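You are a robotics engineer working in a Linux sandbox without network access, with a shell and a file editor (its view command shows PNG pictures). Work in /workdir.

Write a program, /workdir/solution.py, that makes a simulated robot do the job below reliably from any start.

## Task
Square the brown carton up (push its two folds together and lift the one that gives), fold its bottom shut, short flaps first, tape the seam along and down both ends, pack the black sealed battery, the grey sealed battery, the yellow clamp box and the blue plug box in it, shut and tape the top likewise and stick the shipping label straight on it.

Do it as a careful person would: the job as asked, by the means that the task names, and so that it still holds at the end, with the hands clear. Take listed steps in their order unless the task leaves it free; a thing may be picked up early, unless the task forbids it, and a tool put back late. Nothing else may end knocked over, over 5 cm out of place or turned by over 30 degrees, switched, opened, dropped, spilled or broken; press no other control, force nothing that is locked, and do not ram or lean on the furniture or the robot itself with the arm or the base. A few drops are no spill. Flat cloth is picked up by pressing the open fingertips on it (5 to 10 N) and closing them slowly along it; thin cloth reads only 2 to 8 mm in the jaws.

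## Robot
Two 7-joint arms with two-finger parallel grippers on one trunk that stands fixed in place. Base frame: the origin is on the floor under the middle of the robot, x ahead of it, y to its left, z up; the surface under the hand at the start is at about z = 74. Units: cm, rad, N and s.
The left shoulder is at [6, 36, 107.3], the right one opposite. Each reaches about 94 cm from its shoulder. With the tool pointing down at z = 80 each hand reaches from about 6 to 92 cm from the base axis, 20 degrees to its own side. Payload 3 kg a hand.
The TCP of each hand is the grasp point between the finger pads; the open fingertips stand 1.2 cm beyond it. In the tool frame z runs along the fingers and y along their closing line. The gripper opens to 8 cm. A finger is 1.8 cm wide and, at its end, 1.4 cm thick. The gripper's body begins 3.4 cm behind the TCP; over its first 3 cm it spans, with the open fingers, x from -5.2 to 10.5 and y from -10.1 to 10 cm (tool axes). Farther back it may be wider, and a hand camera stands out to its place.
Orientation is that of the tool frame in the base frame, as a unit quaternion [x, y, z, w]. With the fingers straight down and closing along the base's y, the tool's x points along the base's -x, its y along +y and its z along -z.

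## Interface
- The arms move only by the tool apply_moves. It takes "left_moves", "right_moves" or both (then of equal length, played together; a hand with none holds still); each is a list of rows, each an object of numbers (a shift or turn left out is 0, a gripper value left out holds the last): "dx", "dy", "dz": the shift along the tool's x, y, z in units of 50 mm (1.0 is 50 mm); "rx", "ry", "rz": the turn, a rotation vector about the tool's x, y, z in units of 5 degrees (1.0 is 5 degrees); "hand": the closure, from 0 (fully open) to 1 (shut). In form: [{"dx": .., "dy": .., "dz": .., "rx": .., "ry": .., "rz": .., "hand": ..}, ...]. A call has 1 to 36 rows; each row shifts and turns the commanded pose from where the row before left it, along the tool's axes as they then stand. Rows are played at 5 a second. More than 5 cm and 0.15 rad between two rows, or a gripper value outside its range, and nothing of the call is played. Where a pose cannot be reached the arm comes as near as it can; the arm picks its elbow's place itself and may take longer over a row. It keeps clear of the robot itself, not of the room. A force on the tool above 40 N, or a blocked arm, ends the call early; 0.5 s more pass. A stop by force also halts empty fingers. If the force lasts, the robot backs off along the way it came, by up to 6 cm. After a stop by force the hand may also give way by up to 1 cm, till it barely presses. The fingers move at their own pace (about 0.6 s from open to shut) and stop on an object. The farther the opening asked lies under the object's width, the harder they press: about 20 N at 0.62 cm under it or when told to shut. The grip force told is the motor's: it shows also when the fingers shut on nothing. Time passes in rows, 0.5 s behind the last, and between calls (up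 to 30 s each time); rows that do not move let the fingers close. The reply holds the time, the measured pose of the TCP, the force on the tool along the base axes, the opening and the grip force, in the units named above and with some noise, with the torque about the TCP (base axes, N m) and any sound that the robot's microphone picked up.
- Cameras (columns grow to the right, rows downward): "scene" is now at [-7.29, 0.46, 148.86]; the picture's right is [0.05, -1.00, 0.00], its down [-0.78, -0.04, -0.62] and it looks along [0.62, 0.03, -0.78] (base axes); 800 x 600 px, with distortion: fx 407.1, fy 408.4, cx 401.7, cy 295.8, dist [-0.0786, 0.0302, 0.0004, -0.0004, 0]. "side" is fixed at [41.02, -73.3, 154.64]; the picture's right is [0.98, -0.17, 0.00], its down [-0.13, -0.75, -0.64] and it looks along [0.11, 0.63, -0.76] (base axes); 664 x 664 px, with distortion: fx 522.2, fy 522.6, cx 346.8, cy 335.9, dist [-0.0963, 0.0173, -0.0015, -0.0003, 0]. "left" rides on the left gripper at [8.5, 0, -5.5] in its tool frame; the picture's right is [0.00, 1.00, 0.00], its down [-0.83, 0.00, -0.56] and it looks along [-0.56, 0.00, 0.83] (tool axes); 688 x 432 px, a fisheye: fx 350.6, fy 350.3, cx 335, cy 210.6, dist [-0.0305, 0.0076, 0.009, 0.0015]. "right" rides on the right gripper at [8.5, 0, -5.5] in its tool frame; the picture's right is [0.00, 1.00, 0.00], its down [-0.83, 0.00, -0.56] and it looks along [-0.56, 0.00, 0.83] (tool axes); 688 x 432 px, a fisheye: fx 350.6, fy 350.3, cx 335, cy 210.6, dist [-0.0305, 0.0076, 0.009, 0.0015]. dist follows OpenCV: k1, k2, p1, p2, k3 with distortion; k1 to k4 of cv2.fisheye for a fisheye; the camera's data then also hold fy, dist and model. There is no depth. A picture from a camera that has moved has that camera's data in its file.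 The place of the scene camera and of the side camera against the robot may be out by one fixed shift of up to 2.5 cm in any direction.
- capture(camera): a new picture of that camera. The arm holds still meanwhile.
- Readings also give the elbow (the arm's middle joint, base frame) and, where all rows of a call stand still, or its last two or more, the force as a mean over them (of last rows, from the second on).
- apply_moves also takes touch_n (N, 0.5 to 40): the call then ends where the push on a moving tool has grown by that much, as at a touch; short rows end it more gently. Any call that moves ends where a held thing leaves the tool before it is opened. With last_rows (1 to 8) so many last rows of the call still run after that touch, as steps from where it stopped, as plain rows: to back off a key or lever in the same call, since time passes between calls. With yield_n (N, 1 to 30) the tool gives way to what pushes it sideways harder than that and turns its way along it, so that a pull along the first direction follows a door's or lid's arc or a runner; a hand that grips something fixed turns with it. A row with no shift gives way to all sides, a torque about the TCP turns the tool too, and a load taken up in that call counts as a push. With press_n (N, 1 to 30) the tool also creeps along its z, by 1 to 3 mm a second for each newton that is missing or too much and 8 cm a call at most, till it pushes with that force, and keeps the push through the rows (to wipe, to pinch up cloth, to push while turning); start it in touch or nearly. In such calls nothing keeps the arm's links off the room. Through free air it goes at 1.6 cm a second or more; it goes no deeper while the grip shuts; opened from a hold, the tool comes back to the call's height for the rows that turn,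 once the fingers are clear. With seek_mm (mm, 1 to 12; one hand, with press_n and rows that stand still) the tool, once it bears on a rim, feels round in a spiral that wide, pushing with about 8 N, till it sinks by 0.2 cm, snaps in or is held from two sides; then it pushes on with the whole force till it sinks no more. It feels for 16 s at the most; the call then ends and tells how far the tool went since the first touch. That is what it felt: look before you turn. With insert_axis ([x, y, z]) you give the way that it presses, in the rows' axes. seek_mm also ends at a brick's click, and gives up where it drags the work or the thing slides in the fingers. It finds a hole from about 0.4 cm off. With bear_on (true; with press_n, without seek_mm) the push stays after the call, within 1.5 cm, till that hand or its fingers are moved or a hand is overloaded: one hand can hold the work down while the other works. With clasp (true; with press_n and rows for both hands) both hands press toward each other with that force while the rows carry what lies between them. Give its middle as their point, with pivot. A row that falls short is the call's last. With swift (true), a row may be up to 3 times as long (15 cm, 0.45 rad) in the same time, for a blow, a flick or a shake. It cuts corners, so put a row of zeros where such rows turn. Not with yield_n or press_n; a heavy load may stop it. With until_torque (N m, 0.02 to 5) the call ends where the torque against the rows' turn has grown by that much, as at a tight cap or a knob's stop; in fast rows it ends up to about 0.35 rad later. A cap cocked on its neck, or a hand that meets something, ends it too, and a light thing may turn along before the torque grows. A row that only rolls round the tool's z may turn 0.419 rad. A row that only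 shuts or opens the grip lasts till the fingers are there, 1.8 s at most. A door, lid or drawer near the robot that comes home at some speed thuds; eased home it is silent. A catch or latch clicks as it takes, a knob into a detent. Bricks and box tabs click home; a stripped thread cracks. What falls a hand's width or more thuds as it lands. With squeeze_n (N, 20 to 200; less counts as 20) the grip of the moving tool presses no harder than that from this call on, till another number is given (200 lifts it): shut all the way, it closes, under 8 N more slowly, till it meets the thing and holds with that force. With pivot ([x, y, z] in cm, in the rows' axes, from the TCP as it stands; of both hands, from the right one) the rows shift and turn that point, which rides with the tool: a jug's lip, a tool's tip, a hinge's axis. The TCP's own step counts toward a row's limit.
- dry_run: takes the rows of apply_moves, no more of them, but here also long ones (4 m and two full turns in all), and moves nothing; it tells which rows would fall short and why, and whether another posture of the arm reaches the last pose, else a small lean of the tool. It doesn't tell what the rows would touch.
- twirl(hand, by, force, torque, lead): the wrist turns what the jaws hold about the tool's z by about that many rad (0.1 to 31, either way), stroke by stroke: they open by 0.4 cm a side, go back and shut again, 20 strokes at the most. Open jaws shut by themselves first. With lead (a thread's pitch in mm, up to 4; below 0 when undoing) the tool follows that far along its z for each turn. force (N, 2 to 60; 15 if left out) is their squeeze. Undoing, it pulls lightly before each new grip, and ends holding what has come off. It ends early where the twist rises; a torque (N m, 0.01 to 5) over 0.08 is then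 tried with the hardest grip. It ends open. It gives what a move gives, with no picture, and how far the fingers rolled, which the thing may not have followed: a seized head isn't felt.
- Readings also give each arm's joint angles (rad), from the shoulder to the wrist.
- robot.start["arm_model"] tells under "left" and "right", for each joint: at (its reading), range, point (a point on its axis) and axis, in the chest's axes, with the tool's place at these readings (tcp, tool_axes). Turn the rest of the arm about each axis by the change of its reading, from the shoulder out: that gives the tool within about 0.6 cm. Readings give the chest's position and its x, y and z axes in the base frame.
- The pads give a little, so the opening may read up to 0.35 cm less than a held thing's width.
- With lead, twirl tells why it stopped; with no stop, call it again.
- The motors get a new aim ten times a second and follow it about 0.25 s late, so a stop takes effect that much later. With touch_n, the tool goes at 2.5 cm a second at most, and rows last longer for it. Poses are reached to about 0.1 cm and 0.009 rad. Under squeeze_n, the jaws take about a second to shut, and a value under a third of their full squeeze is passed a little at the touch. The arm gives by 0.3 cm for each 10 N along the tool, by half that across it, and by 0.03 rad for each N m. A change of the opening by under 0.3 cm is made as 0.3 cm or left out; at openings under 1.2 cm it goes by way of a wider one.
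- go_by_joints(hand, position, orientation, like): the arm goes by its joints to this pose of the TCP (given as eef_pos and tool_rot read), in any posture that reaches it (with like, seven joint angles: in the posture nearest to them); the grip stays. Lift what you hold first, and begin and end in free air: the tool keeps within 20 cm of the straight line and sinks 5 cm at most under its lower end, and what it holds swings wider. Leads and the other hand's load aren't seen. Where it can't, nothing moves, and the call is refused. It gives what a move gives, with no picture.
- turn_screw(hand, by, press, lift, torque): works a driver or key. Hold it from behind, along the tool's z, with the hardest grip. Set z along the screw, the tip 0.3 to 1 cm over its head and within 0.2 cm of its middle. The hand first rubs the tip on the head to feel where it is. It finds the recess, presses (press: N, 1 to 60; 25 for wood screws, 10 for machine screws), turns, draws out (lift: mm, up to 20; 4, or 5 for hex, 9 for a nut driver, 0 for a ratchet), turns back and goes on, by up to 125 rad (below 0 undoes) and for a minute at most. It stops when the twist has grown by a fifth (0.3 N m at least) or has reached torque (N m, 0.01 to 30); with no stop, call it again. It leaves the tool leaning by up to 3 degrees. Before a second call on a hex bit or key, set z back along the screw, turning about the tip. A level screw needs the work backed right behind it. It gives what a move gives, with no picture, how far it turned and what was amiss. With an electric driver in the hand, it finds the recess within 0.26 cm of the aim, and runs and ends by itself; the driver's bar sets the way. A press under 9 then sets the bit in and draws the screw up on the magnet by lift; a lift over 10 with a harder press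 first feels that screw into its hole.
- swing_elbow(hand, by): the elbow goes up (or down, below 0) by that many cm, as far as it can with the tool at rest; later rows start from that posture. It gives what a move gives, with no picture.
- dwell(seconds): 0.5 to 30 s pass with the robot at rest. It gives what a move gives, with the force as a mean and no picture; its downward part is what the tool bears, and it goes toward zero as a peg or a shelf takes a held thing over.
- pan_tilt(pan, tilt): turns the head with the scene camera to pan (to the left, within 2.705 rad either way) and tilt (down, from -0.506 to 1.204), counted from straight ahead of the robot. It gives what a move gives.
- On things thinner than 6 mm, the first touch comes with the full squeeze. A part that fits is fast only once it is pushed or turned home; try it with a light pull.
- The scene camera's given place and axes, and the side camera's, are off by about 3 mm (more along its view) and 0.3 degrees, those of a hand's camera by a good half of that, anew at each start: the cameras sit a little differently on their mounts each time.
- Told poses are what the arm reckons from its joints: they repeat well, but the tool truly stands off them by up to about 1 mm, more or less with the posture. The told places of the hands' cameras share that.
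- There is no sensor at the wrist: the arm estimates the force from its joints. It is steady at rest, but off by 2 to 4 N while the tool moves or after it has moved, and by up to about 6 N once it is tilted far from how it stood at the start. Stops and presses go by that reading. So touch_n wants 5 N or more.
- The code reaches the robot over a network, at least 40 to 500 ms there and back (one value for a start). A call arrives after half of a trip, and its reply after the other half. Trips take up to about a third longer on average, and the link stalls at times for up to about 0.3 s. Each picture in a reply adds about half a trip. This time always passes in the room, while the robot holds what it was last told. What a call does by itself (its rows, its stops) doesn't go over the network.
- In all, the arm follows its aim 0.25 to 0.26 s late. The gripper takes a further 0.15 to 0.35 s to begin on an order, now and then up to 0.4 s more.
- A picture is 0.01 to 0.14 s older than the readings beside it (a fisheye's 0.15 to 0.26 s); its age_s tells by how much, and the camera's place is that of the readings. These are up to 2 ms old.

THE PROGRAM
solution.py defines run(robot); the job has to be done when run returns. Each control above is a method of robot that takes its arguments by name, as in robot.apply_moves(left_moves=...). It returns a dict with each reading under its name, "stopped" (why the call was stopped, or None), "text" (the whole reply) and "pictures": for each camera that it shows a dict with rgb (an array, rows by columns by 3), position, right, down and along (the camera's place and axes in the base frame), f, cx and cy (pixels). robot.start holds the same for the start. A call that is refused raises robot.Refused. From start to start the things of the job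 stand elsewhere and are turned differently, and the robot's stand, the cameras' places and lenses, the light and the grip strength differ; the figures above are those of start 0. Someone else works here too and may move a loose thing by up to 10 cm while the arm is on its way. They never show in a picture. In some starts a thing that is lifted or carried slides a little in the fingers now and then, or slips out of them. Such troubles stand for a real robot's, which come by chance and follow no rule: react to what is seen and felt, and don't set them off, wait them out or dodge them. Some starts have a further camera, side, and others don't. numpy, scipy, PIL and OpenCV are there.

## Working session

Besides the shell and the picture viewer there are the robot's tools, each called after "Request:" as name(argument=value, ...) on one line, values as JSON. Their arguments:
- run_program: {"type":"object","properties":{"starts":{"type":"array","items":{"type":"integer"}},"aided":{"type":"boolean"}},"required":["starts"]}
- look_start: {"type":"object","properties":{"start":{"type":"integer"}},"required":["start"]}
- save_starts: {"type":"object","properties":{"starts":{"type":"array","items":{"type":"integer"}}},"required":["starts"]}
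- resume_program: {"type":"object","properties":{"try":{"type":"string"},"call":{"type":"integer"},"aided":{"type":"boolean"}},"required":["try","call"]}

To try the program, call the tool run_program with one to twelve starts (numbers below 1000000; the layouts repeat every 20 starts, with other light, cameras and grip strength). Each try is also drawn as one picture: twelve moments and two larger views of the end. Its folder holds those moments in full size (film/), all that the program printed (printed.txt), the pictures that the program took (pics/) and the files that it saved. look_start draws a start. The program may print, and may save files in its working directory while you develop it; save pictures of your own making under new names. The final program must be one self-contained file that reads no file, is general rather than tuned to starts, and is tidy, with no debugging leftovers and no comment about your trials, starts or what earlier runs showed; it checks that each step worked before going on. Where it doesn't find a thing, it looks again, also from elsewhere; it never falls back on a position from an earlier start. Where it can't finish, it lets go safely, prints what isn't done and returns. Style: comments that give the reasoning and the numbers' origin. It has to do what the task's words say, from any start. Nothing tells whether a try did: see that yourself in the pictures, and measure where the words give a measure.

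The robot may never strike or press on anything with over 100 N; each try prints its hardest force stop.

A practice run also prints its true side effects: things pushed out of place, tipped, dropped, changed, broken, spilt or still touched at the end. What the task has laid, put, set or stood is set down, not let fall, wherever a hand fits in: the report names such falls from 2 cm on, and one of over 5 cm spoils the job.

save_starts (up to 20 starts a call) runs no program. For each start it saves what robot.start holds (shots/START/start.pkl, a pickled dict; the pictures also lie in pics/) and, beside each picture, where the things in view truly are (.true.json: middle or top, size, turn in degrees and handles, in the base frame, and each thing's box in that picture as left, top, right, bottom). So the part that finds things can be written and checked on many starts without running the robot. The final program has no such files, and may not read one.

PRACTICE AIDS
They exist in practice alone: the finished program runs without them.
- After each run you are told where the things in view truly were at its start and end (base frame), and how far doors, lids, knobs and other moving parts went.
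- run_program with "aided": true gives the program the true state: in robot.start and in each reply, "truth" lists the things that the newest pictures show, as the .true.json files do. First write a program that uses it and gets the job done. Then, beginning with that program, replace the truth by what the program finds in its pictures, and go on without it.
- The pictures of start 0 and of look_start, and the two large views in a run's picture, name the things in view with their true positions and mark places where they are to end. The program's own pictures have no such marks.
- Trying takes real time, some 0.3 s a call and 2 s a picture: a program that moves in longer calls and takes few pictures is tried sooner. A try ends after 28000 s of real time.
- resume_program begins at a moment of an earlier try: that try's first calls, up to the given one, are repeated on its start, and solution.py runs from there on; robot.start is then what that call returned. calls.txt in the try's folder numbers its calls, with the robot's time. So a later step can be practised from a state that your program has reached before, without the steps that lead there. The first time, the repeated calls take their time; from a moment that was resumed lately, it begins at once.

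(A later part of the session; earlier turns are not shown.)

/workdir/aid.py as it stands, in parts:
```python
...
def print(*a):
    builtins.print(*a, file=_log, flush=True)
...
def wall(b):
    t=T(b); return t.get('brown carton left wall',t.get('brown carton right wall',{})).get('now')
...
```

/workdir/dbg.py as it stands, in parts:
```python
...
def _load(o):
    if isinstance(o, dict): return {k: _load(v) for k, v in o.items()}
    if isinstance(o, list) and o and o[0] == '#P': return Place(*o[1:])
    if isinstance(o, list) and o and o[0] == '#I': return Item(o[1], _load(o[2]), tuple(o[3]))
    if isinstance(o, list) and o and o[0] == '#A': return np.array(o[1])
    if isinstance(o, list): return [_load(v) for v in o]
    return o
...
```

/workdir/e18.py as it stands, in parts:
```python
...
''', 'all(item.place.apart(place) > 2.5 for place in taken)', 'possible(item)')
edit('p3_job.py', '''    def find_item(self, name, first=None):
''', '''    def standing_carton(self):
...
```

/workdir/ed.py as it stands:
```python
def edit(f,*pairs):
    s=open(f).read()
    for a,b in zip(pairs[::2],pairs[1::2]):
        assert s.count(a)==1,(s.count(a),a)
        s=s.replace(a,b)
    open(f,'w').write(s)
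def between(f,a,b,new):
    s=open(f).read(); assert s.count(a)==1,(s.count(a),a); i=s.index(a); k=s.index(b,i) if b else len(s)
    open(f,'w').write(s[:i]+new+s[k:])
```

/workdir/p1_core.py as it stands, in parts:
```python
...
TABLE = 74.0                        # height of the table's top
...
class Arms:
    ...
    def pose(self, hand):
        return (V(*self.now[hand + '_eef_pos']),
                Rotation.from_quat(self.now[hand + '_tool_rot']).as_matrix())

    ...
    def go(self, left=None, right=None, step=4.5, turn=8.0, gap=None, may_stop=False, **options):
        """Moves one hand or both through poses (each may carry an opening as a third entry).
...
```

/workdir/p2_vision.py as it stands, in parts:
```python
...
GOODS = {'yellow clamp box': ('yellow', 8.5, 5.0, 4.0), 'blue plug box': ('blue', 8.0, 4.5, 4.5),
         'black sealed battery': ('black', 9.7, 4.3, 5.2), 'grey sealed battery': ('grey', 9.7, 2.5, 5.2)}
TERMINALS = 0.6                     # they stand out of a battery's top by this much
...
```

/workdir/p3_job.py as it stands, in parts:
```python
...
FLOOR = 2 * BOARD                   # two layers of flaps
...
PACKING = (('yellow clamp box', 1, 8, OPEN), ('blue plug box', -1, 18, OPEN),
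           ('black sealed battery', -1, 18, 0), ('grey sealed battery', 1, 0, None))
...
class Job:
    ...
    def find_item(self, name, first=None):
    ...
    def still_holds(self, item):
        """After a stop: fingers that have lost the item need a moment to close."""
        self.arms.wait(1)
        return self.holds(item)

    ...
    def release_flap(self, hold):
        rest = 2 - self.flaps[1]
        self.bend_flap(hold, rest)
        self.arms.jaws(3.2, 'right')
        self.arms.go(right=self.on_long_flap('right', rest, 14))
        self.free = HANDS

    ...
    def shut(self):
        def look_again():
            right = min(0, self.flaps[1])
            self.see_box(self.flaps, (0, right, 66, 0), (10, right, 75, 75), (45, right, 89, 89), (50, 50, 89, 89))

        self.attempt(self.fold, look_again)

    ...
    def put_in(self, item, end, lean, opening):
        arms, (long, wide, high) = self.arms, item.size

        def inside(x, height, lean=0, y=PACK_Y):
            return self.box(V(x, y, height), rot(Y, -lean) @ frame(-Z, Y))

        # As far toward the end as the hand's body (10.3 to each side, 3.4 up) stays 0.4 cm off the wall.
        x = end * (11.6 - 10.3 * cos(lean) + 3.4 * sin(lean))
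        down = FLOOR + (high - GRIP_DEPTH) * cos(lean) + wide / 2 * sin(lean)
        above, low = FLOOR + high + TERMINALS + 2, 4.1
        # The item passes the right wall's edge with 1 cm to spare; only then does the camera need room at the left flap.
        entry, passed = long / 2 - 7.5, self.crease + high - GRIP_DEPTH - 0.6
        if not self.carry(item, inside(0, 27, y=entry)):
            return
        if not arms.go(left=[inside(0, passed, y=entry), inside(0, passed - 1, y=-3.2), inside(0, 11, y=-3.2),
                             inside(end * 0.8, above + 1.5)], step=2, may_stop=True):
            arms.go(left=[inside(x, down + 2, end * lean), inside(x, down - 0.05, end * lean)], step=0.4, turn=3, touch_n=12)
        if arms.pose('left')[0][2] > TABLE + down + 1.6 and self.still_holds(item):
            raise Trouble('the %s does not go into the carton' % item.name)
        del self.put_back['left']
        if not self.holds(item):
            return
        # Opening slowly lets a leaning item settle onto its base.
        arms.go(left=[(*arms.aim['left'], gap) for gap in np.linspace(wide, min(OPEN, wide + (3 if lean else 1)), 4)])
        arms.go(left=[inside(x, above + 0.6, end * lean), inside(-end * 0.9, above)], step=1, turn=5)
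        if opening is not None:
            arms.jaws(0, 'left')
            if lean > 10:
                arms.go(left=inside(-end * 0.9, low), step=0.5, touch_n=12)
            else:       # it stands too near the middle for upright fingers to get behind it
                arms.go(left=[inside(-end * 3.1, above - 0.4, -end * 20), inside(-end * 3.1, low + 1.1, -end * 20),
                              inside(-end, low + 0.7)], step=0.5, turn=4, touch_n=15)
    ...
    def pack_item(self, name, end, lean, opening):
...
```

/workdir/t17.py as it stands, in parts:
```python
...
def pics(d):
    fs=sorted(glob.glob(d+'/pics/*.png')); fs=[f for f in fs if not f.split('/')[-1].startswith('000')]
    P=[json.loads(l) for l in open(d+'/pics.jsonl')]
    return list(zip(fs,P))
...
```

```bash
cd /workdir && grep -H "held thing left" runs/1[0-3][0-9]_*/log.txt | sed 's/runs.//; s/.log.txt//' | grep -v "R\[.*right hand" | cut -c1-130 | sed 's/the held thing.*//' ; grep -n "CARRY\|def way_over" -A22 p1_core.py | head -50; sed -n '/^def _dump/,/^def _load/p' dbg.py | head -30
```

```text
120_start148:  63.4 pick:317 L[63.7,36.5,84.7] F[2,0,0] g3.8   !! row 4 (left hand): 
120_start155: 620.6 pick:317 L[68.8,41.9,85.9] F[1,-1,0] g0.0   !! row 4 (left hand): 
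123_start144: 740.9 carry:334 L[62.2,48.0,97.1] F[0,-0,0] g0.0  thud !! row 4 (left hand): 
123_start149: 677.4 pick:320 L[71.1,43.0,86.0] F[-0,0,-2] g3.9   !! row 4 (left hand): 
123_start149: 748.9 carry:334 L[53.5,20.9,101.1] F[-2,1,-2] g0.1  thud !! row 17 (left hand): 
123_start152: 592.7 carry:334 L[67.1,32.1,96.7] F[-0,1,-1] g1.1  thud !! row 4 (left hand): 
123_start154:TROUBLE Trouble('stopped in row 7 (right hand): 
123_start159:  87.6 pick:320 L[34.8,32.4,85.5] F[0,1,-1] g0.0   !! row 4 (left hand): 
129_start163:  70.0 pick:326 L[55.0,25.0,86.0] F[0,-1,2] g3.4   !! row 4 (left hand): 
129_start166:TROUBLE Trouble('stopped in row 10 (right hand): 
129_start167:TROUBLE Trouble('stopped in row 5 (right hand): 
129_start169: 647.6 carry:340 L[62.3,24.8,100.9] F[1,-2,1] g2.4  thud !! row 12 (left hand): 
129_start171:  46.4 carry:340 L[73.1,31.0,85.8] F[-0,0,1] g2.3  thud !! row 8 (left hand): 
129_start174:  60.6 carry:340 L[58.9,46.0,88.0] F[0,-2,-2] g0.0   !! row 8 (left hand): 
129_start179:TROUBLE Trouble('stopped in row 10 (right hand): 
130_start180: 633.1 pick:326 L[72.0,42.9,85.9] F[-0,-0,0] g3.4   !! row 4 (left hand): 
130_start180: 738.2 pick:326 L[62.1,40.9,86.0] F[0,2,-0] g0.0   !! row 4 (left hand): 
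130_start182:  26.9 pick:326 L[35.0,42.1,85.9] F[-1,1,-2] g0.0   !! row 4 (left hand): 
130_start182:  42.5 pick:326 L[35.0,42.2,86.7] F[-0,-0,-2] g0.0   !! row 4 (left hand): 
130_start182:TROUBLE Trouble('stopped in row 10 (right hand): 
130_start189: 620.7 carry:340 L[50.9,19.4,101.0] F[0,2,-0] g0.0  thud !! row 17 (left hand): 
130_start190:  87.1 pick:326 L[80.2,-1.7,86.5] F[0,-0,1] g2.2   !! row 4 (left hand): 
130_start190:TROUBLE Trouble('stopped in row 11 (right hand): 
130_start191:  32.3 carry:340 L[50.6,38.4,88.0] F[0,-2,0] g3.6   !! row 4 (left hand): 
130_start191:TROUBLE Trouble('stopped in row 12 (right hand): 
130_start191:TROUBLE Trouble('stopped in row 12 (right hand): 
133_start202:TROUBLE Trouble('stopped in row 10 (right hand): 
133_start205:  49.4 carry:340 L[58.6,44.6,88.0] F[-0,2,0] g1.4  thud !! row 6 (left hand): 
133_start205: 652.8 pick:326 L[73.7,32.3,86.6] F[-1,2,-1] g0.0   !! row 4 (left hand): 
133_start209: 669.9 carry:340 L[57.0,54.8,100.5] F[2,-0,-2] g0.0  thud !! row 5 (left hand): 
133_start209: 732.7 carry:340 L[67.7,48.7,101.0] F[0,-0,-1] g0.0  thud !! row 7 (left hand): 
133_start210: 112.2 set_down:353 L[75.0,29.0,81.7] F[1,1,0] g3.1   !! row 10 (left hand): 
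133_start210:TROUBLE Trouble('stopped in row 11 (right hand): 
134_start213:  27.9 pick:324 L[60.8,34.9,86.8] F[2,-1,1] g0.0   !! row 4 (left hand): 
134_start213: 154.4 pick:324 L[64.2,12.0,84.7] F[1,-2,-0] g3.0   !! row 4 (left hand): 
138_start220: 614.8 pick:383 L[51.4,42.9,86.7] F[0,-2,1] g1.0   !! row 4 (left hand): 
138_start235:  39.2 pick:383 L[61.9,25.8,85.8] F[-0,-1,0] g0.0   !! row 4 (left hand): 
138_start238:  45.8 pick:383 L[45.5,18.9,86.0] F[-0,-1,1] g3.7   !! row 4 (left hand): 
138_start238: 623.0 pick:383 L[75.3,45.4,85.2] F[1,1,0] g1.7   !! row 4 (left hand): 
138_start239: 717.0 carry:397 L[61.5,15.9,101.0] F[-1,1,-1] g0.0   !! row 13 (left hand): 
114:def way_over(hand, start, goal, height):
115-    """Up to that height over the table, across and down; the wrist rolls the way it can."""
116-    up, over = (V(p[0], p[1], max(p[2], TABLE + height)) for p in (start[0], goal[0]))
117-    (swing, roll), (swing_to, roll_to) = (swing_and_roll(hand, pose[1]) for pose in (start, goal))
118-    halfway = Rotation.from_rotvec((swing + swing_to) / 2).as_matrix() @ rolled(hand, (roll + roll_to) / 2)
119-    return [(up, start[1]), ((up + over) / 2, halfway), (over, goal[1]), goal]
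120-
121-
122-class Place:
123-    """A frame that stands on the table; calling it turns a pose in that frame into a base pose.
124-
125-    With side -1 its points are mirrored in y, as those of a thing that lies on its other side;
126-    side 0 marks one that stands on edge.
127-    """
128-
129-    def __init__(self, x, y, yaw, side=1):
130-        self.x, self.y, self.yaw, self.side = x, y, yaw, side
131-        self.origin, self.axes = V(x, y, TABLE), rot(Z, yaw) * (1, side, 1)
132-
133-    def __call__(self, point, axes, part=V(0, 0, 0)):
134-        return put(self.point(point), rot(Z, self.yaw) @ axes, part)
135-
136-    def point(self, local):
def _dump(o):
    if isinstance(o, Job): return {k: _dump(v) for k, v in vars(o).items() if k not in ('robot', 'arms', 'put_back')}
    if isinstance(o, Place): return ['#P', float(o.x), float(o.y), float(o.yaw), o.side]
    if isinstance(o, Item): return ['#I', o.name, _dump(o.place), list(o.size)]
    if isinstance(o, np.ndarray): return ['#A', o.tolist()]
    if isinstance(o, dict): return {k: _dump(v) for k, v in o.items()}
    if isinstance(o, (list, tuple)): return [_dump(v) for v in o]
    return o.item() if isinstance(o, np.generic) else o
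def _load(o):
```

```bash
cd /workdir && grep -n "count_in\|put_in\|find_item" runs/138_start232/log.txt | cut -c1-150 | sed -n 5,45p; awk '$2>700 && $2<760' runs/138_start239/calls.txt | head -30
```

```text
334: 562.8 count_in:1246 L[48.1,8.3,101.0] F[-2,-2,-0] g8.0  J[0.4,-0.1,0.2,2.3,0.0,0.9,-1.0]  
335: 562.8 count_in:1248 PIC ['left']
336:       > count_in (7, ['yellow clamp box', 'blue plug box', 'black sealed battery', 'grey sealed battery'])
348: 583.5 put_in:1217 L[49.1,4.5,82.7] F[0,-3,-3] g5.0/19N   
349: 587.1 put_in:1219 L[50.5,4.3,79.0] F[-1,-1,-3] g5.0/19N   !! row 13 (left hand): the arm was blocked
350: 589.3 put_in:1226 L[50.5,4.3,79.0] F[-1,-1,-2] g8.0   
351: 591.3 put_in:1227 L[47.1,4.7,81.2] F[2,-2,0] g8.0   
352: 595.4 put_in:1229 L[47.1,4.7,81.2] F[2,-1,0] g0.0 R[40.0,-7.2,88.6] F[1,2,-0] g0.3   
353: 599.0 put_in:1233 L[47.1,4.6,78.8] F[-0,-2,-2] g0.0   
354: 600.8 put_in:1235 L[49.3,4.5,78.1] F[-4,-4,2] g0.0   
355: 604.4 put_in:1237 L[49.3,4.5,78.2] F[0,-3,-3] g8.0   
356: 607.1 put_in:1238 L[49.3,4.5,78.2] F[0,-3,-3] g4.1 R[40.1,-7.2,88.6] F[2,1,0] g0.3   
357: 609.9 put_in:1239 L[48.0,4.0,100.9] F[1,-1,-2] g4.1   
358:       > put_in ('yellow clamp box', None)
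359: 611.9 count_in:1246 L[48.0,8.3,100.9] F[-0,-2,-1] g8.0  J[0.3,-0.1,0.2,2.3,0.0,0.9,-1.0]  
360: 611.9 count_in:1248 PIC ['left']
361:       > count_in (51, ['blue plug box', 'black sealed battery', 'grey sealed battery'])
377: 630.6 put_in:1217 L[47.4,4.5,83.3] F[-0,-2,-1] g4.4/18N   
378: 634.2 put_in:1219 L[45.4,4.4,79.1] F[2,-1,-2] g4.4/19N   
379: 636.3 put_in:1226 L[45.4,4.4,79.1] F[2,-1,-2] g7.5   
380: 638.8 put_in:1227 L[49.1,4.4,81.8] F[-1,-1,0] g7.5   
381: 642.5 put_in:1229 L[49.1,4.4,81.8] F[-0,-0,1] g0.0 R[40.1,-7.2,88.6] F[2,-0,0] g0.3   
382: 644.9 put_in:1231 L[49.1,4.4,78.2] F[-1,-2,-0] g0.0   
383: 646.7 put_in:1235 L[46.9,4.4,78.2] F[-1,-1,0] g0.0   
384: 651.8 put_in:1237 L[46.9,4.4,78.1] F[-1,-1,-0] g8.0   
385: 654.6 put_in:1238 L[46.9,4.4,78.1] F[-1,-1,-0] g4.0 R[40.1,-7.2,88.6] F[2,-0,0] g0.3   
386: 657.4 put_in:1239 L[48.1,3.9,101.0] F[1,-0,-2] g4.0   
387:       > put_in ('blue plug box', None)
388: 659.5 count_in:1246 L[48.1,8.2,101.0] F[-0,-1,-1] g8.0  J[0.3,-0.1,0.3,2.3,0.0,0.9,-1.0]  
389: 659.5 count_in:1248 PIC ['left']
390:       > count_in (109, ['black sealed battery', 'grey sealed battery'])
416:       > find_item ('black sealed battery', (81.4, 24.3, -87.9 deg), (9.7, 4.3, 5.2), None)
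429: 694.4 put_in:1217 L[47.5,4.4,83.8] F[0,-1,-7] g4.3/40N   
430: 697.9 put_in:1219 L[45.5,4.4,79.6] F[-0,-3,-6] g4.3/40N   
431: 699.5 put_in:1226 L[45.4,4.4,79.6] F[-0,-1,-1] g7.3   
432: 701.9 put_in:1227 L[49.2,4.4,82.3] F[-0,-2,-0] g7.3   
433: 703.4 put_in:1229 L[49.2,4.4,82.3] F[-0,-2,-0] g0.0 R[40.1,-7.2,88.6] F[2,-0,0] g0.3   
434: 706.0 put_in:1231 L[49.3,4.4,78.1] F[2,-1,2] g0.0   
435: 707.8 put_in:1235 L[47.1,4.4,77.9] F[1,-2,-1] g0.0   
436: 710.3 put_in:1239 L[48.1,3.8,100.8] F[-1,-1,-1] g0.0   
437:       > put_in ('black sealed battery', None)
288 701.7 s apply_moves
289 702.0 s capture
290 702.6 s dry_run
291 705.8 s apply_moves
292 706.1 s capture
293 707.6 s apply_moves
294 710.2 s apply_moves
295 712.1 s apply_moves
296 713.8 s apply_moves
297 717.0 s apply_moves
298 718.8 s dwell
299 721.5 s apply_moves
300 721.8 s capture
301 725.2 s apply_moves
302 725.6 s capture
303 726.7 s dry_run
304 730.5 s apply_moves
305 730.9 s capture
306 732.4 s dry_run
307 735.3 s apply_moves
308 735.6 s capture
309 737.7 s apply_moves
310 740.4 s apply_moves
311 742.3 s apply_moves
312 744.1 s apply_moves
313 748.5 s apply_moves
314 751.7 s apply_moves
315 753.2 s apply_moves
316 755.0 s dwell
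317 756.5 s apply_moves
```

```bash
cd /workdir && cat > e19.py <<'EOF'
from ed import *
edit('p3_job.py', '''        # As far toward the end as the hand's body (10.3 to each side, 3.4 up) stays 0.4 cm off the wall.
''', '''        # An item that has fallen on its side is lower and wider: only a leaning finger then gets past its neighbour.
        lower = max(0, GOODS[item.name][3] - high)
        lean = max(lean, 5) if lower else lean
        # As far toward the end as the hand's body (10.3 to each side, 3.4 up) stays 0.4 cm off the wall.
''',
"above, low = FLOOR + high + TERMINALS + 2, 4.1", "above, low = FLOOR + high + lower + TERMINALS + 2, 4.1",
'''            arms.go(left=[inside(x, down + 2, end * lean), inside(x, down - 0.05, end * lean)], step=0.4, turn=3, touch_n=12)
        if arms.pose('left')[0][2] > TABLE + down + 1.6 and''', '''            arms.go(left=[inside(x, down + rest, end * lean) for rest in (lower + 2, -0.05)], step=0.4, turn=3, touch_n=12)
        if arms.pose('left')[0][2] > TABLE + down + 1.8 and''',
"wide + (3 if lean else 1)", "wide + (1 if opening is None else 3)")
EOF
PYTHONPATH=. python3 e19.py; python3 - <<'EOF'
import json
P=[json.loads(l) for l in open('/workdir/runs/138_start239/pics.jsonl')]
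c=[p for p in P if p['at'].startswith('count_in')]
print([ (p.get('t'),list(p['state']['items'])) for p in c])
p=c[4]
open('/workdir/x9.py','w').write('''
def experiment(j, arms):
    vars(j).update(_load(%r))
    j.find_item('grey sealed battery')
    j.pack_item(*PACKING[3])
    j.release_flap(52)
    j.shut()
''' % p['state'])
EOF
./mk x=x9.py 138_start239 6
```

```text
[(None, ['yellow clamp box', 'blue plug box', 'black sealed battery', 'grey sealed battery']), (None, ['yellow clamp box', 'blue plug box', 'black sealed battery', 'grey sealed battery']), (None, ['blue plug box', 'black sealed battery', 'grey sealed battery']), (None, ['black sealed battery', 'grey sealed battery']), (None, ['grey sealed battery']), (None, ['grey sealed battery']), (None, ['grey sealed battery'])]
try 138_start239 call 215
```

Request:
resume_program(try="138_start239", call=301, aided=true)

```text
start 239: the program ran to its end; ended at 861 s after 50 calls; force stops 0; side effects: none; picture: runs/139_start239/film.png
truly, at the start (base frame, cm): brown carton middle [38.3, 12.3, 74.2], turned -77.0 degrees; black sealed battery middle [52.1, 34.6, 76.9], turned 65.0 degrees; brown carton inside top [33.9, 11.2, 82.8], turned -77.0 degrees; grey sealed battery middle [34.8, 32.5, 76.9], turned 175.0 degrees; yellow clamp box middle [68.0, 11.7, 76.0], turned -94.0 degrees; blue plug box middle [67.2, 30.7, 76.2], turned 131.0 degrees; shipping label middle [67.2, -30.6, 81.5], turned -94.0 degrees; brown carton back wall middle [42.2, -4.3, 75.2], turned to 178.0 degrees (shut 90.0, open 0.0); brown carton back bottom flap middle [33.1, -6.4, 75.2], turned to 0.0 degrees (shut 90.0, open 0.0); brown carton back top flap middle [51.4, -2.1, 75.2], turned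 to 0.0 degrees (shut 90.0, open 0.0); brown carton front bottom flap middle [29.2, 10.1, 74.2], turned to 0.0 degrees (shut 90.0, open 0.0); brown carton left wall middle [37.5, 15.7, 74.9], turned to 2.0 degrees (shut 90.0, open 0.0); brown carton front top flap middle [47.4, 14.4, 74.2], turned to 0.0 degrees (shut 90.0, open 0.0); brown carton left bottom flap middle [28.7, 13.6, 74.9], turned to 0.0 degrees (shut 90.0, open 0.0); brown carton left top flap middle [46.2, 17.8, 74.9], turned to 0.0 degrees (shut 90.0, open 0.0); red tape gun middle [45.3, -33.5, 76.9], turned 30.0 degrees
truly, at the end (base frame, cm): brown carton middle [51.1, 15.7, 79.2], turned 1.0 degrees; black sealed battery middle [46.2, 4.2, 77.6], turned 92.0 degrees; brown carton inside top [51.2, 7.0, 74.8], turned 1.0 degrees; grey sealed battery middle [53.1, 4.0, 75.8], turned -90.0 degrees; yellow clamp box middle [60.8, 4.2, 76.7], turned -91.0 degrees; blue plug box middle [41.8, 3.9, 77.0], turned 92.0 degrees; shipping label middle [67.2, -30.6, 81.5], turned -94.0 degrees; brown carton front top flap middle [51.1, 12.2, 86.9], turned to 53.0 degrees (shut 90.0, open 0.0); brown carton back top flap middle [51.7, 1.7, 87.0], turned to 51.2 degrees (shut 90.0, open 0.0); brown carton left top flap middle [43.6, 7.0, 84.0], turned to 88.7 degrees (shut 90.0, open 0.0); brown carton back wall middle [51.8, -1.7, 79.2], turned to 91.6 degrees (shut 90.0, open 0.0); brown carton right top flap middle [59.3, 6.9, 84.0], turned to 88.6 degrees (shut 90.0, open 0.0); brown carton left wall middle [39.2, 6.8, 79.2], turned to 88.4 degrees (shut 90.0, open 0.0); brown carton front bottom flap middle [51.2, 11.3, 74.2], turned to 90.0 degrees (shut 90.0, open 0.0); brown carton back bottom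 flap middle [51.7, 2.6, 74.2], turned to 90.0 degrees (shut 90.0, open 0.0); red tape gun middle [45.5, -34.1, 76.9], turned 30.0 degrees
truly, parts that move: brown carton back wall turns from 90 (shut) to 0 (open) degrees: 178 at the start, 45.2 to 178 on the way, 91.6 at the end; brown carton back bottom flap turns from 90 (shut) to 0 (open) degrees: 0 at the start, -63.5 to 90.3 on the way, 90 at the end; brown carton back top flap turns from 90 (shut) to 0 (open) degrees: 0 at the start, -71.5 to 88.9 on the way, 51.2 at the end; brown carton front bottom flap turns from 90 (shut) to 0 (open) degrees: 0 at the start, -0.7 to 90.3 on the way, 90 at the end; brown carton left wall turns from 90 (shut) to 0 (open) degrees: 2 at the start, 2 to 134.8 on the way, 88.4 at the end; brown carton front top flap turns from 90 (shut) to 0 (open) degrees: 0 at the start, -0.4 to 90.3 on the way, 53 at the end; brown carton left bottom flap turns from 90 (shut) to 0 (open) degrees: 0 at the start, 0 to 114.7 on the way, 89.7 at the end; brown carton left top flap turns from 90 (shut) to 0 (open) degrees: 0 at the start, 0 to 113.7 on the way, 88.7 at the end
```

```bash
cd /workdir; grep -n "put_in\|count_in" runs/139_start239/log.txt | cut -c1-170; grep -i -h "fall\|fell" runs/139_start239/*.txt | head
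```

```text
27: 748.2 put_in:1220 L[52.6,4.2,83.9] F[-1,1,-3] g5.2/38N B[51.5,6.9,74.8]/0 bla[46.5,4.2,77.6]/92/t0 blu[42.1,3.9,77.0]/92/t0 gre[52.3,4.0,83.2]/-90/t90 kt=-51 yel[60.9
28: 752.5 put_in:1222 L[53.6,4.2,78.7] F[2,1,-2] g5.2/39N B[51.5,6.9,74.8]/0 bla[46.5,4.2,77.6]/92/t0 blu[42.1,3.9,77.0]/92/t0 gre[53.3,4.1,77.9]/-89/t95 kt=-51 w=88 yel[
29: 754.1 put_in:1229 L[53.7,4.3,78.8] F[7,0,2] g6.2 B[51.2,7.1,74.8]/1 bla[46.1,4.2,77.6]/93/t0 blu[41.7,3.9,77.0]/93/t0 gre[53.2,4.1,75.8]/-89/t95 kt=-51 yel[60.8,4.4,7
30: 756.5 put_in:1230 L[50.6,4.3,82.5] F[0,0,-0] g6.2 B[51.2,7.1,74.8]/1 bla[46.2,4.2,77.6]/93/t0 blu[41.8,3.9,77.0]/93/t0 gre[53.2,4.1,75.8]/-89/t95 kt=-51 w=88 yel[60.8
31: 758.9 put_in:1242 L[51.5,3.7,101.0] F[-0,1,-1] g6.2   
32:       > put_in ('grey sealed battery', '[53.2, 4.1, 75.8] -89.0 t95')
33: 761.0 count_in:1249 L[51.5,8.0,101.0] F[-0,-0,-1] g8.0 B[51.2,7.1,74.8]/1 kt=-51 w=88 J[0.4,0.0,0.2,2.2,-0.0,0.9,-1.0]  
34: 761.0 count_in:1251 PIC ['left']
35:       > count_in (196, [])
```

```bash
cd /workdir && cat > e20.py <<'EOF'
from ed import *
edit('p3_job.py', '''        if arms.pose('left')[0][2] > TABLE + down + 1.8 and self.still_holds(item):
''', '''        # With a low item the finger's root comes to rest on the neighbour, 1.8 cm early.
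        if arms.pose('left')[0][2] > TABLE + down + (2.6 if lower else 1.6) and self.still_holds(item):
''')
EOF
PYTHONPATH=. python3 e20.py; ./mk
```

```text
(no output)
```

Request:
run_program(starts=[224,225,226,227,228,229,230,231,252,254,256,259], aided=false)

```text
start 224: the program ran to its end; ended at 1352 s after 663 calls; force stops 1, the hardest at 40 N; side effects: none; picture: runs/140_start224/film.png
truly, at the start (base frame, cm): black sealed battery middle [34.7, 24.1, 76.9], turned 66.0 degrees; brown carton inside top [49.9, 5.5, 82.8], turned -123.0 degrees; grey sealed battery middle [55.6, 27.8, 76.9], turned 121.0 degrees; yellow clamp box middle [40.6, 38.6, 76.0], turned 85.0 degrees; blue plug box middle [68.1, 30.8, 76.2], turned 101.0 degrees; shipping label middle [65.6, -29.2, 81.5], turned -90.0 degrees; label feeder middle [68.2, -29.2, 77.7], turned -90.0 degrees; carton leaflet middle [87.9, -14.0, 87.3], turned -96.0 degrees; brown carton back top flap middle [52.4, -16.3, 75.2], turned to 0.0 degrees (shut 90.0, open 0.0); brown carton left bottom flap middle [48.0, 10.9, 74.9], turned to 0.0 degrees (shut 90.0, open 0.0); brown carton right top flap middle [50.1, -19.0, 74.5], turned to -0.0 degrees (shut 90.0, open 0.0); brown carton front top flap middle [61.5, -2.0, 74.2], turned to 0.0 degrees (shut 90.0, open 0.0); brown carton front bottom flap middle [45.7, 8.1, 74.2], turned to 0.0 degrees (shut 90.0, open 0.0); brown carton left top flap middle [63.1, 1.2, 74.9], turned to 0.0 degrees (shut 90.0, open 0.0); brown carton back wall middle [44.5, -11.2, 75.2], turned to 178.0 degrees (shut 90.0, open 0.0); brown carton left wall middle [55.5, 6.0, 74.9], turned to 2.0 degrees (shut 90.0, open 0.0)
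truly, at the end (base frame, cm): brown carton middle [52.1, 15.4, 79.2], turned 0.0 degrees; black sealed battery middle [47.1, 4.0, 77.6], turned 91.0 degrees; brown carton inside top [52.1, 6.8, 74.8], turned 0.0 degrees; grey sealed battery middle [53.8, 4.1, 77.2], turned 90.0 degrees; yellow clamp box middle [61.5, 3.7, 76.7], turned 89.0 degrees; blue plug box middle [42.6, 4.1, 77.0], turned 91.0 degrees; shipping label middle [52.4, 2.7, 84.5], turned -90.0 degrees; red tape gun middle [43.8, -41.8, 76.9], turned 33.0 degrees; brown carton front top flap middle [52.1, 11.1, 84.3], turned to 90.2 degrees (shut 90.0, open 0.0); label feeder middle [68.2, -29.2, 77.7], turned -90.0 degrees; brown carton left top flap middle [44.4, 6.8, 83.9], turned to 89.9 degrees (shut 90.0, open 0.0)
truly, parts that move: brown carton back top flap turns from 90 (shut) to 0 (open) degrees: 0 at the start, -71.2 to 90.3 on the way, 90.1 at the end; brown carton left bottom flap turns from 90 (shut) to 0 (open) degrees: 0 at the start, 0 to 114.3 on the way, 89.7 at the end; brown carton right top flap turns from 90 (shut) to 0 (open) degrees: -0 at the start, -0.1 to 114.5 on the way, 89.9 at the end; brown carton front top flap turns from 90 (shut) to 0 (open) degrees: 0 at the start, -0.1 to 90.3 on the way, 90.2 at the end; brown carton front bottom flap turns from 90 (shut) to 0 (open) degrees: 0 at the start, -0.1 to 90.3 on the way, 90 at the end; brown carton left top flap turns from 90 (shut) to 0 (open) degrees: 0 at the start, 0 to 113.5 on the way, 89.9 at the end; brown carton back wall turns from 90 (shut) to 0 (open) degrees: 178 at the start, 45.1 to 178 on the way, 91.2 at the end; brown carton left wall turns from 90 (shut) to 0 (open) degrees: 2 at the start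, 2 to 134.9 on the way, 88.8 at the end

start 225: the program ran to its end; ended at 908 s after 421 calls; force stops 0; side effects: none; picture: runs/140_start225/film.png
truly, at the start (base frame, cm): brown carton middle [49.0, 13.3, 74.2], turned -86.0 degrees; black sealed battery middle [53.5, 33.4, 76.9], turned 175.0 degrees; brown carton inside top [44.5, 13.0, 82.8], turned -86.0 degrees; grey sealed battery middle [73.4, 32.6, 76.9], turned -49.0 degrees; yellow clamp box middle [46.4, 51.3, 76.0], turned 40.0 degrees; blue plug box middle [70.5, 16.9, 76.2], turned -33.0 degrees; shipping label middle [70.5, -25.0, 81.5], turned -90.0 degrees; brown carton back wall middle [50.1, -3.6, 75.2], turned to 178.0 degrees (shut 90.0, open 0.0); brown carton right wall middle [50.3, -7.2, 74.5], turned to 2.0 degrees (shut 90.0, open 0.0); brown carton back bottom flap middle [40.7, -4.2, 75.2], turned to 0.0 degrees (shut 90.0, open 0.0); brown carton right bottom flap middle [41.4, -7.7, 74.5], turned to -0.0 degrees (shut 90.0, open 0.0); brown carton back top flap middle [59.5, -3.0, 75.2], turned to 0.0 degrees (shut 90.0, open 0.0); brown carton right top flap middle [59.3, -6.5, 74.5], turned to -0.0 degrees (shut 90.0, open 0.0); brown carton front bottom flap middle [39.6, 12.7, 74.2], turned to 0.0 degrees (shut 90.0, open 0.0); red tape gun middle [49.5, -30.6, 76.9], turned 35.0 degrees; brown carton left wall middle [48.8, 16.8, 74.9], turned to 2.0 degrees (shut 90.0, open 0.0)
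truly, at the end (base frame, cm): brown carton middle [51.3, 15.5, 79.2], turned 0.0 degrees; black sealed battery middle [46.5, 4.1, 77.6], turned 92.0 degrees; brown carton inside top [51.4, 6.8, 74.8], turned 0.0 degrees; grey sealed battery middle [52.9, 4.1, 77.2], turned -90.0 degrees; yellow clamp box middle [60.7, 3.9, 76.7], turned -90.0 degrees; blue plug box middle [42.1, 3.8, 77.0], turned -88.0 degrees; shipping label middle [52.1, 2.7, 84.5], turned -90.0 degrees; red tape gun middle [51.5, -29.7, 76.9], turned 33.0 degrees; brown carton front top flap middle [51.4, 11.2, 84.3], turned to 90.2 degrees (shut 90.0, open 0.0); brown carton left top flap middle [43.8, 6.9, 83.9], turned to 89.9 degrees (shut 90.0, open 0.0)
truly, parts that move: brown carton back wall turns from 90 (shut) to 0 (open) degrees: 178 at the start, 45.5 to 178 on the way, 91.9 at the end; brown carton right wall turns from 90 (shut) to 0 (open) degrees: 2 at the start, 2 to 134.5 on the way, 88.1 at the end; brown carton back bottom flap turns from 90 (shut) to 0 (open) degrees: 0 at the start, -63.3 to 90.3 on the way, 90 at the end; brown carton right bottom flap turns from 90 (shut) to 0 (open) degrees: -0 at the start, -0 to 116 on the way, 89.7 at the end; brown carton back top flap turns from 90 (shut) to 0 (open) degrees: 0 at the start, -71.1 to 90.3 on the way, 90.1 at the end; brown carton right top flap turns from 90 (shut) to 0 (open) degrees: -0 at the start, -0 to 114.2 on the way, 89.9 at the end; brown carton front bottom flap turns from 90 (shut) to 0 (open) degrees: 0 at the start, -0.7 to 90.3 on the way, 90 at the end; brown carton left wall turns from 90 (shut) to 0 (open) degrees: 2 at the start, 2 to 134.5 on the way, 88.1 at the end

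start 226: the program ran to its end; ended at 940 s after 452 calls; force stops 0; side effects: none; picture: runs/140_start226/film.png
truly, at the start (base frame, cm): black sealed battery middle [41.8, 24.7, 76.9], turned -150.0 degrees; brown carton inside top [62.5, 0.5, 82.8], turned -169.0 degrees; grey sealed battery middle [49.1, 36.1, 76.9], turned 26.0 degrees; yellow clamp box middle [71.0, 17.2, 76.0], turned -66.0 degrees; blue plug box middle [64.8, 41.3, 76.2], turned 56.0 degrees; shipping label middle [70.5, -35.0, 81.5], turned -90.0 degrees; brown carton back top flap middle [48.4, -16.3, 75.2], turned to 0.0 degrees (shut 90.0, open 0.0); brown carton right top flap middle [44.8, -16.5, 74.5], turned to -0.0 degrees (shut 90.0, open 0.0); brown carton back wall middle [46.6, -7.1, 75.2], turned to 178.0 degrees (shut 90.0, open 0.0); brown carton front top flap middle [65.1, -13.2, 74.2], turned to 0.0 degrees (shut 90.0, open 0.0); brown carton left top flap middle [68.4, -12.1, 74.9], turned to 0.0 degrees (shut 90.0, open 0.0); brown carton right wall middle [43.2, -7.7, 74.5], turned to 2.0 degrees (shut 90.0, open 0.0); brown carton left wall middle [66.8, -3.3, 74.9], turned to 2.0 degrees (shut 90.0, open 0.0); red tape gun middle [49.5, -40.6, 76.9], turned 35.0 degrees; brown carton back bottom flap middle [44.9, 2.2, 75.2], turned to 0.0 degrees (shut 90.0, open 0.0); label feeder middle [73.1, -35.0, 77.7], turned -90.0 degrees
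truly, at the end (base frame, cm): brown carton middle [51.9, 15.7, 79.2], turned 0.0 degrees; black sealed battery middle [46.7, 4.1, 77.6], turned 91.0 degrees; brown carton inside top [52.0, 7.0, 74.8], turned 0.0 degrees; grey sealed battery middle [53.2, 4.3, 77.2], turned -90.0 degrees; yellow clamp box middle [61.2, 4.1, 76.7], turned -90.0 degrees; blue plug box middle [42.3, 4.3, 77.0], turned 91.0 degrees; shipping label middle [52.5, 2.8, 84.5], turned -90.0 degrees; red tape gun middle [51.2, -41.0, 76.9], turned 32.0 degrees; brown carton front top flap middle [51.9, 11.4, 84.3], turned to 90.2 degrees (shut 90.0, open 0.0); brown carton left top flap middle [44.2, 7.0, 83.9], turned to 89.9 degrees (shut 90.0, open 0.0)
truly, parts that move: brown carton back top flap turns from 90 (shut) to 0 (open) degrees: 0 at the start, -71.1 to 90.3 on the way, 90.1 at the end; brown carton right top flap turns from 90 (shut) to 0 (open) degrees: -0 at the start, -0.1 to 112.9 on the way, 89.9 at the end; brown carton back wall turns from 90 (shut) to 0 (open) degrees: 178 at the start, 46 to 178 on the way, 90.5 at the end; brown carton front top flap turns from 90 (shut) to 0 (open) degrees: 0 at the start, -0.2 to 90.3 on the way, 90.2 at the end; brown carton left top flap turns from 90 (shut) to 0 (open) degrees: 0 at the start, -0.1 to 113.7 on the way, 89.9 at the end; brown carton right wall turns from 90 (shut) to 0 (open) degrees: 2 at the start, 2 to 134 on the way, 89.5 at the end; brown carton left wall turns from 90 (shut) to 0 (open) degrees: 2 at the start, 2 to 134 on the way, 89.5 at the end; brown carton back bottom flap turns from 90 (shut) to 0 (open) degrees: 0 at the start, -62.6 to 90.3 on the way, 90 at the end

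start 227: the program ran to its end; ended at 967 s after 429 calls; force stops 0; side effects: none; picture: runs/140_start227/film.png
truly, at the start (base frame, cm): brown carton middle [36.7, 10.8, 74.2], turned -91.0 degrees; black sealed battery middle [37.2, 28.5, 76.9], turned 174.0 degrees; brown carton inside top [32.2, 10.8, 82.8], turned -91.0 degrees; grey sealed battery middle [62.3, 24.0, 76.9], turned 141.0 degrees; yellow clamp box middle [60.2, -8.7, 76.0], turned 127.0 degrees; blue plug box middle [49.2, 41.7, 76.2], turned -10.0 degrees; shipping label middle [61.0, -37.5, 81.5], turned -94.0 degrees; brown carton back top flap middle [45.8, -6.3, 75.2], turned to 0.0 degrees (shut 90.0, open 0.0); brown carton left top flap middle [45.7, 14.2, 74.9], turned to 0.0 degrees (shut 90.0, open 0.0); brown carton back wall middle [36.5, -6.2, 75.2], turned to 178.0 degrees (shut 90.0, open 0.0); brown carton left wall middle [36.8, 14.3, 74.9], turned to 2.0 degrees (shut 90.0, open 0.0); brown carton front top flap middle [46.1, 10.6, 74.2], turned to 0.0 degrees (shut 90.0, open 0.0); brown carton left bottom flap middle [27.8, 14.4, 74.9], turned to 0.0 degrees (shut 90.0, open 0.0); carton leaflet middle [81.3, -0.5, 87.3], turned -97.0 degrees; label feeder middle [63.6, -37.7, 77.7], turned -94.0 degrees; brown carton back bottom flap middle [27.1, -6.1, 75.2], turned to 0.0 degrees (shut 90.0, open 0.0)
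truly, at the end (base frame, cm): brown carton middle [50.3, 15.2, 79.2], turned 0.0 degrees; black sealed battery middle [45.2, 3.9, 77.6], turned 91.0 degrees; brown carton inside top [50.2, 6.5, 74.8], turned 0.0 degrees; grey sealed battery middle [51.7, 3.9, 77.2], turned 90.0 degrees; yellow clamp box middle [59.6, 3.5, 76.7], turned 90.0 degrees; blue plug box middle [40.8, 3.8, 77.0], turned -89.0 degrees; shipping label middle [50.8, 2.5, 84.5], turned -89.0 degrees; red tape gun middle [39.7, -46.1, 76.9], turned 32.0 degrees; label feeder middle [63.6, -37.7, 77.7], turned -94.0 degrees; brown carton front top flap middle [50.3, 10.9, 84.3], turned to 90.2 degrees (shut 90.0, open 0.0); brown carton left top flap middle [42.6, 6.7, 83.9], turned to 89.9 degrees (shut 90.0, open 0.0)
truly, parts that move: brown carton back top flap turns from 90 (shut) to 0 (open) degrees: 0 at the start, -71.7 to 90.3 on the way, 90.1 at the end; brown carton left top flap turns from 90 (shut) to 0 (open) degrees: 0 at the start, 0 to 113.7 on the way, 89.9 at the end; brown carton back wall turns from 90 (shut) to 0 (open) degrees: 178 at the start, 45.8 to 178 on the way, 91.4 at the end; brown carton left wall turns from 90 (shut) to 0 (open) degrees: 2 at the start, 2 to 134.2 on the way, 88.6 at the end; brown carton front top flap turns from 90 (shut) to 0 (open) degrees: 0 at the start, -0.9 to 90.3 on the way, 90.2 at the end; brown carton left bottom flap turns from 90 (shut) to 0 (open) degrees: 0 at the start, 0 to 114.9 on the way, 89.7 at the end; brown carton back bottom flap turns from 90 (shut) to 0 (open) degrees: 0 at the start, -63.5 to 90.3 on the way, 90 at the end; brown carton front bottom flap turns from 90 (shut) to 0 (open) degrees: 0 at the start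, -1.5 to 90.3 on the way, 90 at the end

start 228: the program ran to its end; ended at 1159 s after 522 calls; force stops 0; side effects: none; picture: runs/140_start228/film.png
truly, at the start (base frame, cm): brown carton middle [67.2, 12.4, 74.2], turned -162.0 degrees; black sealed battery middle [48.1, 28.0, 76.9], turned 173.0 degrees; brown carton inside top [65.8, 16.6, 82.8], turned -162.0 degrees; grey sealed battery middle [83.5, 40.0, 76.9], turned 170.0 degrees; yellow clamp box middle [64.0, 36.5, 76.0], turned -4.0 degrees; blue plug box middle [46.2, 44.4, 76.2], turned 9.0 degrees; shipping label middle [77.0, -22.1, 81.5], turned -92.0 degrees; brown carton back top flap middle [53.9, -1.8, 75.2], turned to 0.0 degrees (shut 90.0, open 0.0); brown carton right top flap middle [50.5, -2.5, 74.5], turned to -0.0 degrees (shut 90.0, open 0.0); brown carton front top flap middle [70.1, 3.5, 74.2], turned to 0.0 degrees (shut 90.0, open 0.0); brown carton back wall middle [51.0, 7.1, 75.2], turned to 178.0 degrees (shut 90.0, open 0.0); brown carton right wall middle [47.7, 6.0, 74.5], turned to 2.0 degrees (shut 90.0, open 0.0); label feeder middle [79.6, -22.2, 77.7], turned -92.0 degrees; brown carton left top flap middle [73.3, 4.9, 74.9], turned to 0.0 degrees (shut 90.0, open 0.0); brown carton front bottom flap middle [64.2, 21.3, 74.2], turned to 0.0 degrees (shut 90.0, open 0.0); brown carton left bottom flap middle [67.7, 22.0, 74.9], turned to 0.0 degrees (shut 90.0, open 0.0)
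truly, at the end (base frame, cm): brown carton middle [52.1, 15.5, 79.2], turned -1.0 degrees; black sealed battery middle [46.7, 4.1, 77.6], turned 90.0 degrees; brown carton inside top [52.0, 6.8, 74.8], turned -1.0 degrees; grey sealed battery middle [53.2, 4.0, 77.2], turned 90.0 degrees; yellow clamp box middle [61.2, 4.0, 76.7], turned -91.0 degrees; blue plug box middle [42.3, 4.1, 77.0], turned -91.0 degrees; shipping label middle [52.6, 3.1, 84.5], turned -91.0 degrees; red tape gun middle [58.9, -41.5, 76.9], turned 12.0 degrees; brown carton front top flap middle [52.1, 11.2, 84.3], turned to 90.2 degrees (shut 90.0, open 0.0); brown carton left top flap middle [44.2, 6.9, 83.9], turned to 89.9 degrees (shut 90.0, open 0.0)
truly, parts that move: brown carton back top flap turns from 90 (shut) to 0 (open) degrees: 0 at the start, -71.3 to 90.3 on the way, 90.1 at the end; brown carton right top flap turns from 90 (shut) to 0 (open) degrees: -0 at the start, -0.1 to 114.9 on the way, 89.9 at the end; brown carton front top flap turns from 90 (shut) to 0 (open) degrees: 0 at the start, -0.4 to 90.3 on the way, 90.2 at the end; brown carton back wall turns from 90 (shut) to 0 (open) degrees: 178 at the start, 45.9 to 178 on the way, 90.2 at the end; brown carton right wall turns from 90 (shut) to 0 (open) degrees: 2 at the start, 2 to 134.1 on the way, 89.8 at the end; brown carton left top flap turns from 90 (shut) to 0 (open) degrees: 0 at the start, 0 to 113.7 on the way, 89.9 at the end; brown carton front bottom flap turns from 90 (shut) to 0 (open) degrees: 0 at the start, -0.9 to 90.3 on the way, 90 at the end; brown carton left bottom flap turns from 90 (shut) to 0 (open) degrees: 0 at the start, 0 to 115.1 on the way, 89.7 at the end

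start 229: the program ran to its end; ended at 1053 s after 433 calls; force stops 0; side effects: none; picture: runs/140_start229/film.png
truly, at the start (base frame, cm): brown carton middle [44.5, 19.1, 74.2], turned -46.0 degrees; black sealed battery middle [51.8, 37.5, 76.9], turned 144.0 degrees; brown carton inside top [41.3, 16.0, 82.8], turned -46.0 degrees; grey sealed battery middle [60.7, 40.3, 76.9], turned -100.0 degrees; yellow clamp box middle [55.1, 53.7, 76.0], turned 160.0 degrees; blue plug box middle [36.1, 44.1, 76.2], turned -127.0 degrees; shipping label middle [62.4, -23.1, 81.5], turned -90.0 degrees; brown carton left top flap middle [48.6, 27.8, 74.9], turned to 0.0 degrees (shut 90.0, open 0.0); brown carton back wall middle [56.3, 6.8, 75.2], turned to 178.0 degrees (shut 90.0, open 0.0); brown carton right bottom flap middle [52.3, -1.9, 74.5], turned to -0.0 degrees (shut 90.0, open 0.0); brown carton back bottom flap middle [49.6, 0.3, 75.2], turned to 0.0 degrees (shut 90.0, open 0.0); brown carton left wall middle [42.1, 21.6, 74.9], turned to 2.0 degrees (shut 90.0, open 0.0); brown carton front top flap middle [51.3, 25.6, 74.2], turned to 0.0 degrees (shut 90.0, open 0.0); carton leaflet middle [85.6, -4.2, 87.3], turned -84.0 degrees; brown carton back top flap middle [63.1, 13.3, 75.2], turned to 0.0 degrees (shut 90.0, open 0.0); label feeder middle [64.9, -23.1, 77.7], turned -90.0 degrees
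truly, at the end (base frame, cm): brown carton middle [52.3, 16.5, 79.2], turned 0.0 degrees; black sealed battery middle [47.3, 4.9, 77.6], turned 91.0 degrees; brown carton inside top [52.4, 7.8, 74.8], turned 0.0 degrees; grey sealed battery middle [53.6, 5.1, 77.2], turned -89.0 degrees; yellow clamp box middle [61.5, 5.0, 76.7], turned 90.0 degrees; blue plug box middle [42.8, 4.9, 77.0], turned -89.0 degrees; shipping label middle [52.5, 4.0, 84.5], turned -89.0 degrees; red tape gun middle [40.3, -33.8, 76.9], turned 31.0 degrees; brown carton front top flap middle [52.3, 12.1, 84.3], turned to 90.2 degrees (shut 90.0, open 0.0); brown carton left top flap middle [44.6, 7.8, 83.9], turned to 89.9 degrees (shut 90.0, open 0.0); label feeder middle [64.9, -23.1, 77.7], turned -89.0 degrees
truly, parts that move: brown carton left top flap turns from 90 (shut) to 0 (open) degrees: 0 at the start, 0 to 113.7 on the way, 89.9 at the end; brown carton back wall turns from 90 (shut) to 0 (open) degrees: 178 at the start, 45.3 to 178 on the way, 90.9 at the end; brown carton right bottom flap turns from 90 (shut) to 0 (open) degrees: -0 at the start, -0.1 to 116.1 on the way, 89.7 at the end; brown carton back bottom flap turns from 90 (shut) to 0 (open) degrees: 0 at the start, -63.5 to 90.3 on the way, 90 at the end; brown carton left wall turns from 90 (shut) to 0 (open) degrees: 2 at the start, 2 to 134.7 on the way, 89.1 at the end; brown carton front top flap turns from 90 (shut) to 0 (open) degrees: 0 at the start, -0.5 to 90.3 on the way, 90.2 at the end; brown carton back top flap turns from 90 (shut) to 0 (open) degrees: 0 at the start, -71.4 to 90.3 on the way, 90.1 at the end; brown carton left bottom flap turns from 90 (shut) to 0 (open) degrees: 0 at the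 start, 0 to 114.3 on the way, 89.7 at the end

start 230: the program ran to its end; ended at 1060 s after 430 calls; force stops 0; side effects: none; picture: runs/140_start230/film.png
truly, at the start (base frame, cm): brown carton middle [54.7, -9.1, 74.2], turned -102.0 degrees; black sealed battery middle [80.1, -1.5, 76.9], turned -48.0 degrees; brown carton inside top [50.3, -8.2, 82.8], turned -102.0 degrees; grey sealed battery middle [52.9, 14.6, 76.9], turned 143.0 degrees; yellow clamp box middle [45.4, 30.9, 76.0], turned 62.0 degrees; blue plug box middle [58.5, 35.5, 76.2], turned 30.0 degrees; shipping label middle [77.0, -44.8, 81.5], turned -89.0 degrees; brown carton back wall middle [51.3, -25.8, 75.2], turned to 178.0 degrees (shut 90.0, open 0.0); brown carton back bottom flap middle [42.1, -23.9, 75.2], turned to 0.0 degrees (shut 90.0, open 0.0); brown carton back top flap middle [60.4, -27.7, 75.2], turned to 0.0 degrees (shut 90.0, open 0.0); brown carton front bottom flap middle [45.5, -7.2, 74.2], turned to 0.0 degrees (shut 90.0, open 0.0); brown carton left wall middle [55.4, -5.7, 74.9], turned to 2.0 degrees (shut 90.0, open 0.0); brown carton front top flap middle [63.9, -11.0, 74.2], turned to 0.0 degrees (shut 90.0, open 0.0); brown carton left bottom flap middle [46.6, -3.9, 74.9], turned to 0.0 degrees (shut 90.0, open 0.0); brown carton left top flap middle [64.2, -7.5, 74.9], turned to 0.0 degrees (shut 90.0, open 0.0); red tape gun middle [54.9, -52.7, 76.9], turned 32.0 degrees
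truly, at the end (base frame, cm): brown carton middle [51.6, 15.7, 79.2], turned 0.0 degrees; black sealed battery middle [46.6, 4.4, 77.6], turned -89.0 degrees; brown carton inside top [51.6, 7.0, 74.8], turned 0.0 degrees; grey sealed battery middle [53.0, 4.4, 77.2], turned 90.0 degrees; yellow clamp box middle [60.9, 4.0, 76.7], turned 89.0 degrees; blue plug box middle [42.1, 4.3, 77.0], turned -89.0 degrees; shipping label middle [52.1, 3.1, 84.5], turned -90.0 degrees; red tape gun middle [55.0, -53.5, 76.9], turned 31.0 degrees; brown carton front top flap middle [51.6, 11.3, 84.3], turned to 90.2 degrees (shut 90.0, open 0.0); brown carton left top flap middle [43.9, 7.1, 83.9], turned to 89.9 degrees (shut 90.0, open 0.0)
truly, parts that move: brown carton back wall turns from 90 (shut) to 0 (open) degrees: 178 at the start, 45.3 to 178 on the way, 91.4 at the end; brown carton back bottom flap turns from 90 (shut) to 0 (open) degrees: 0 at the start, -63.5 to 90.3 on the way, 90 at the end; brown carton back top flap turns from 90 (shut) to 0 (open) degrees: 0 at the start, -71.5 to 90.3 on the way, 90.1 at the end; brown carton front bottom flap turns from 90 (shut) to 0 (open) degrees: 0 at the start, -0.5 to 90.3 on the way, 90 at the end; brown carton left wall turns from 90 (shut) to 0 (open) degrees: 2 at the start, 2 to 134.7 on the way, 88.6 at the end; brown carton front top flap turns from 90 (shut) to 0 (open) degrees: 0 at the start, -1.4 to 90.3 on the way, 90.2 at the end; brown carton left bottom flap turns from 90 (shut) to 0 (open) degrees: 0 at the start, 0 to 114.4 on the way, 89.7 at the end; brown carton left top flap turns from 90 (shut) to 0 (open) degrees: 0 at the start, -0.3 to 113.4 on the way, 89.9 at the end

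start 231: the program ran to its end; ended at 968 s after 547 calls; force stops 0; side effects: none; picture: runs/140_start231/film.png
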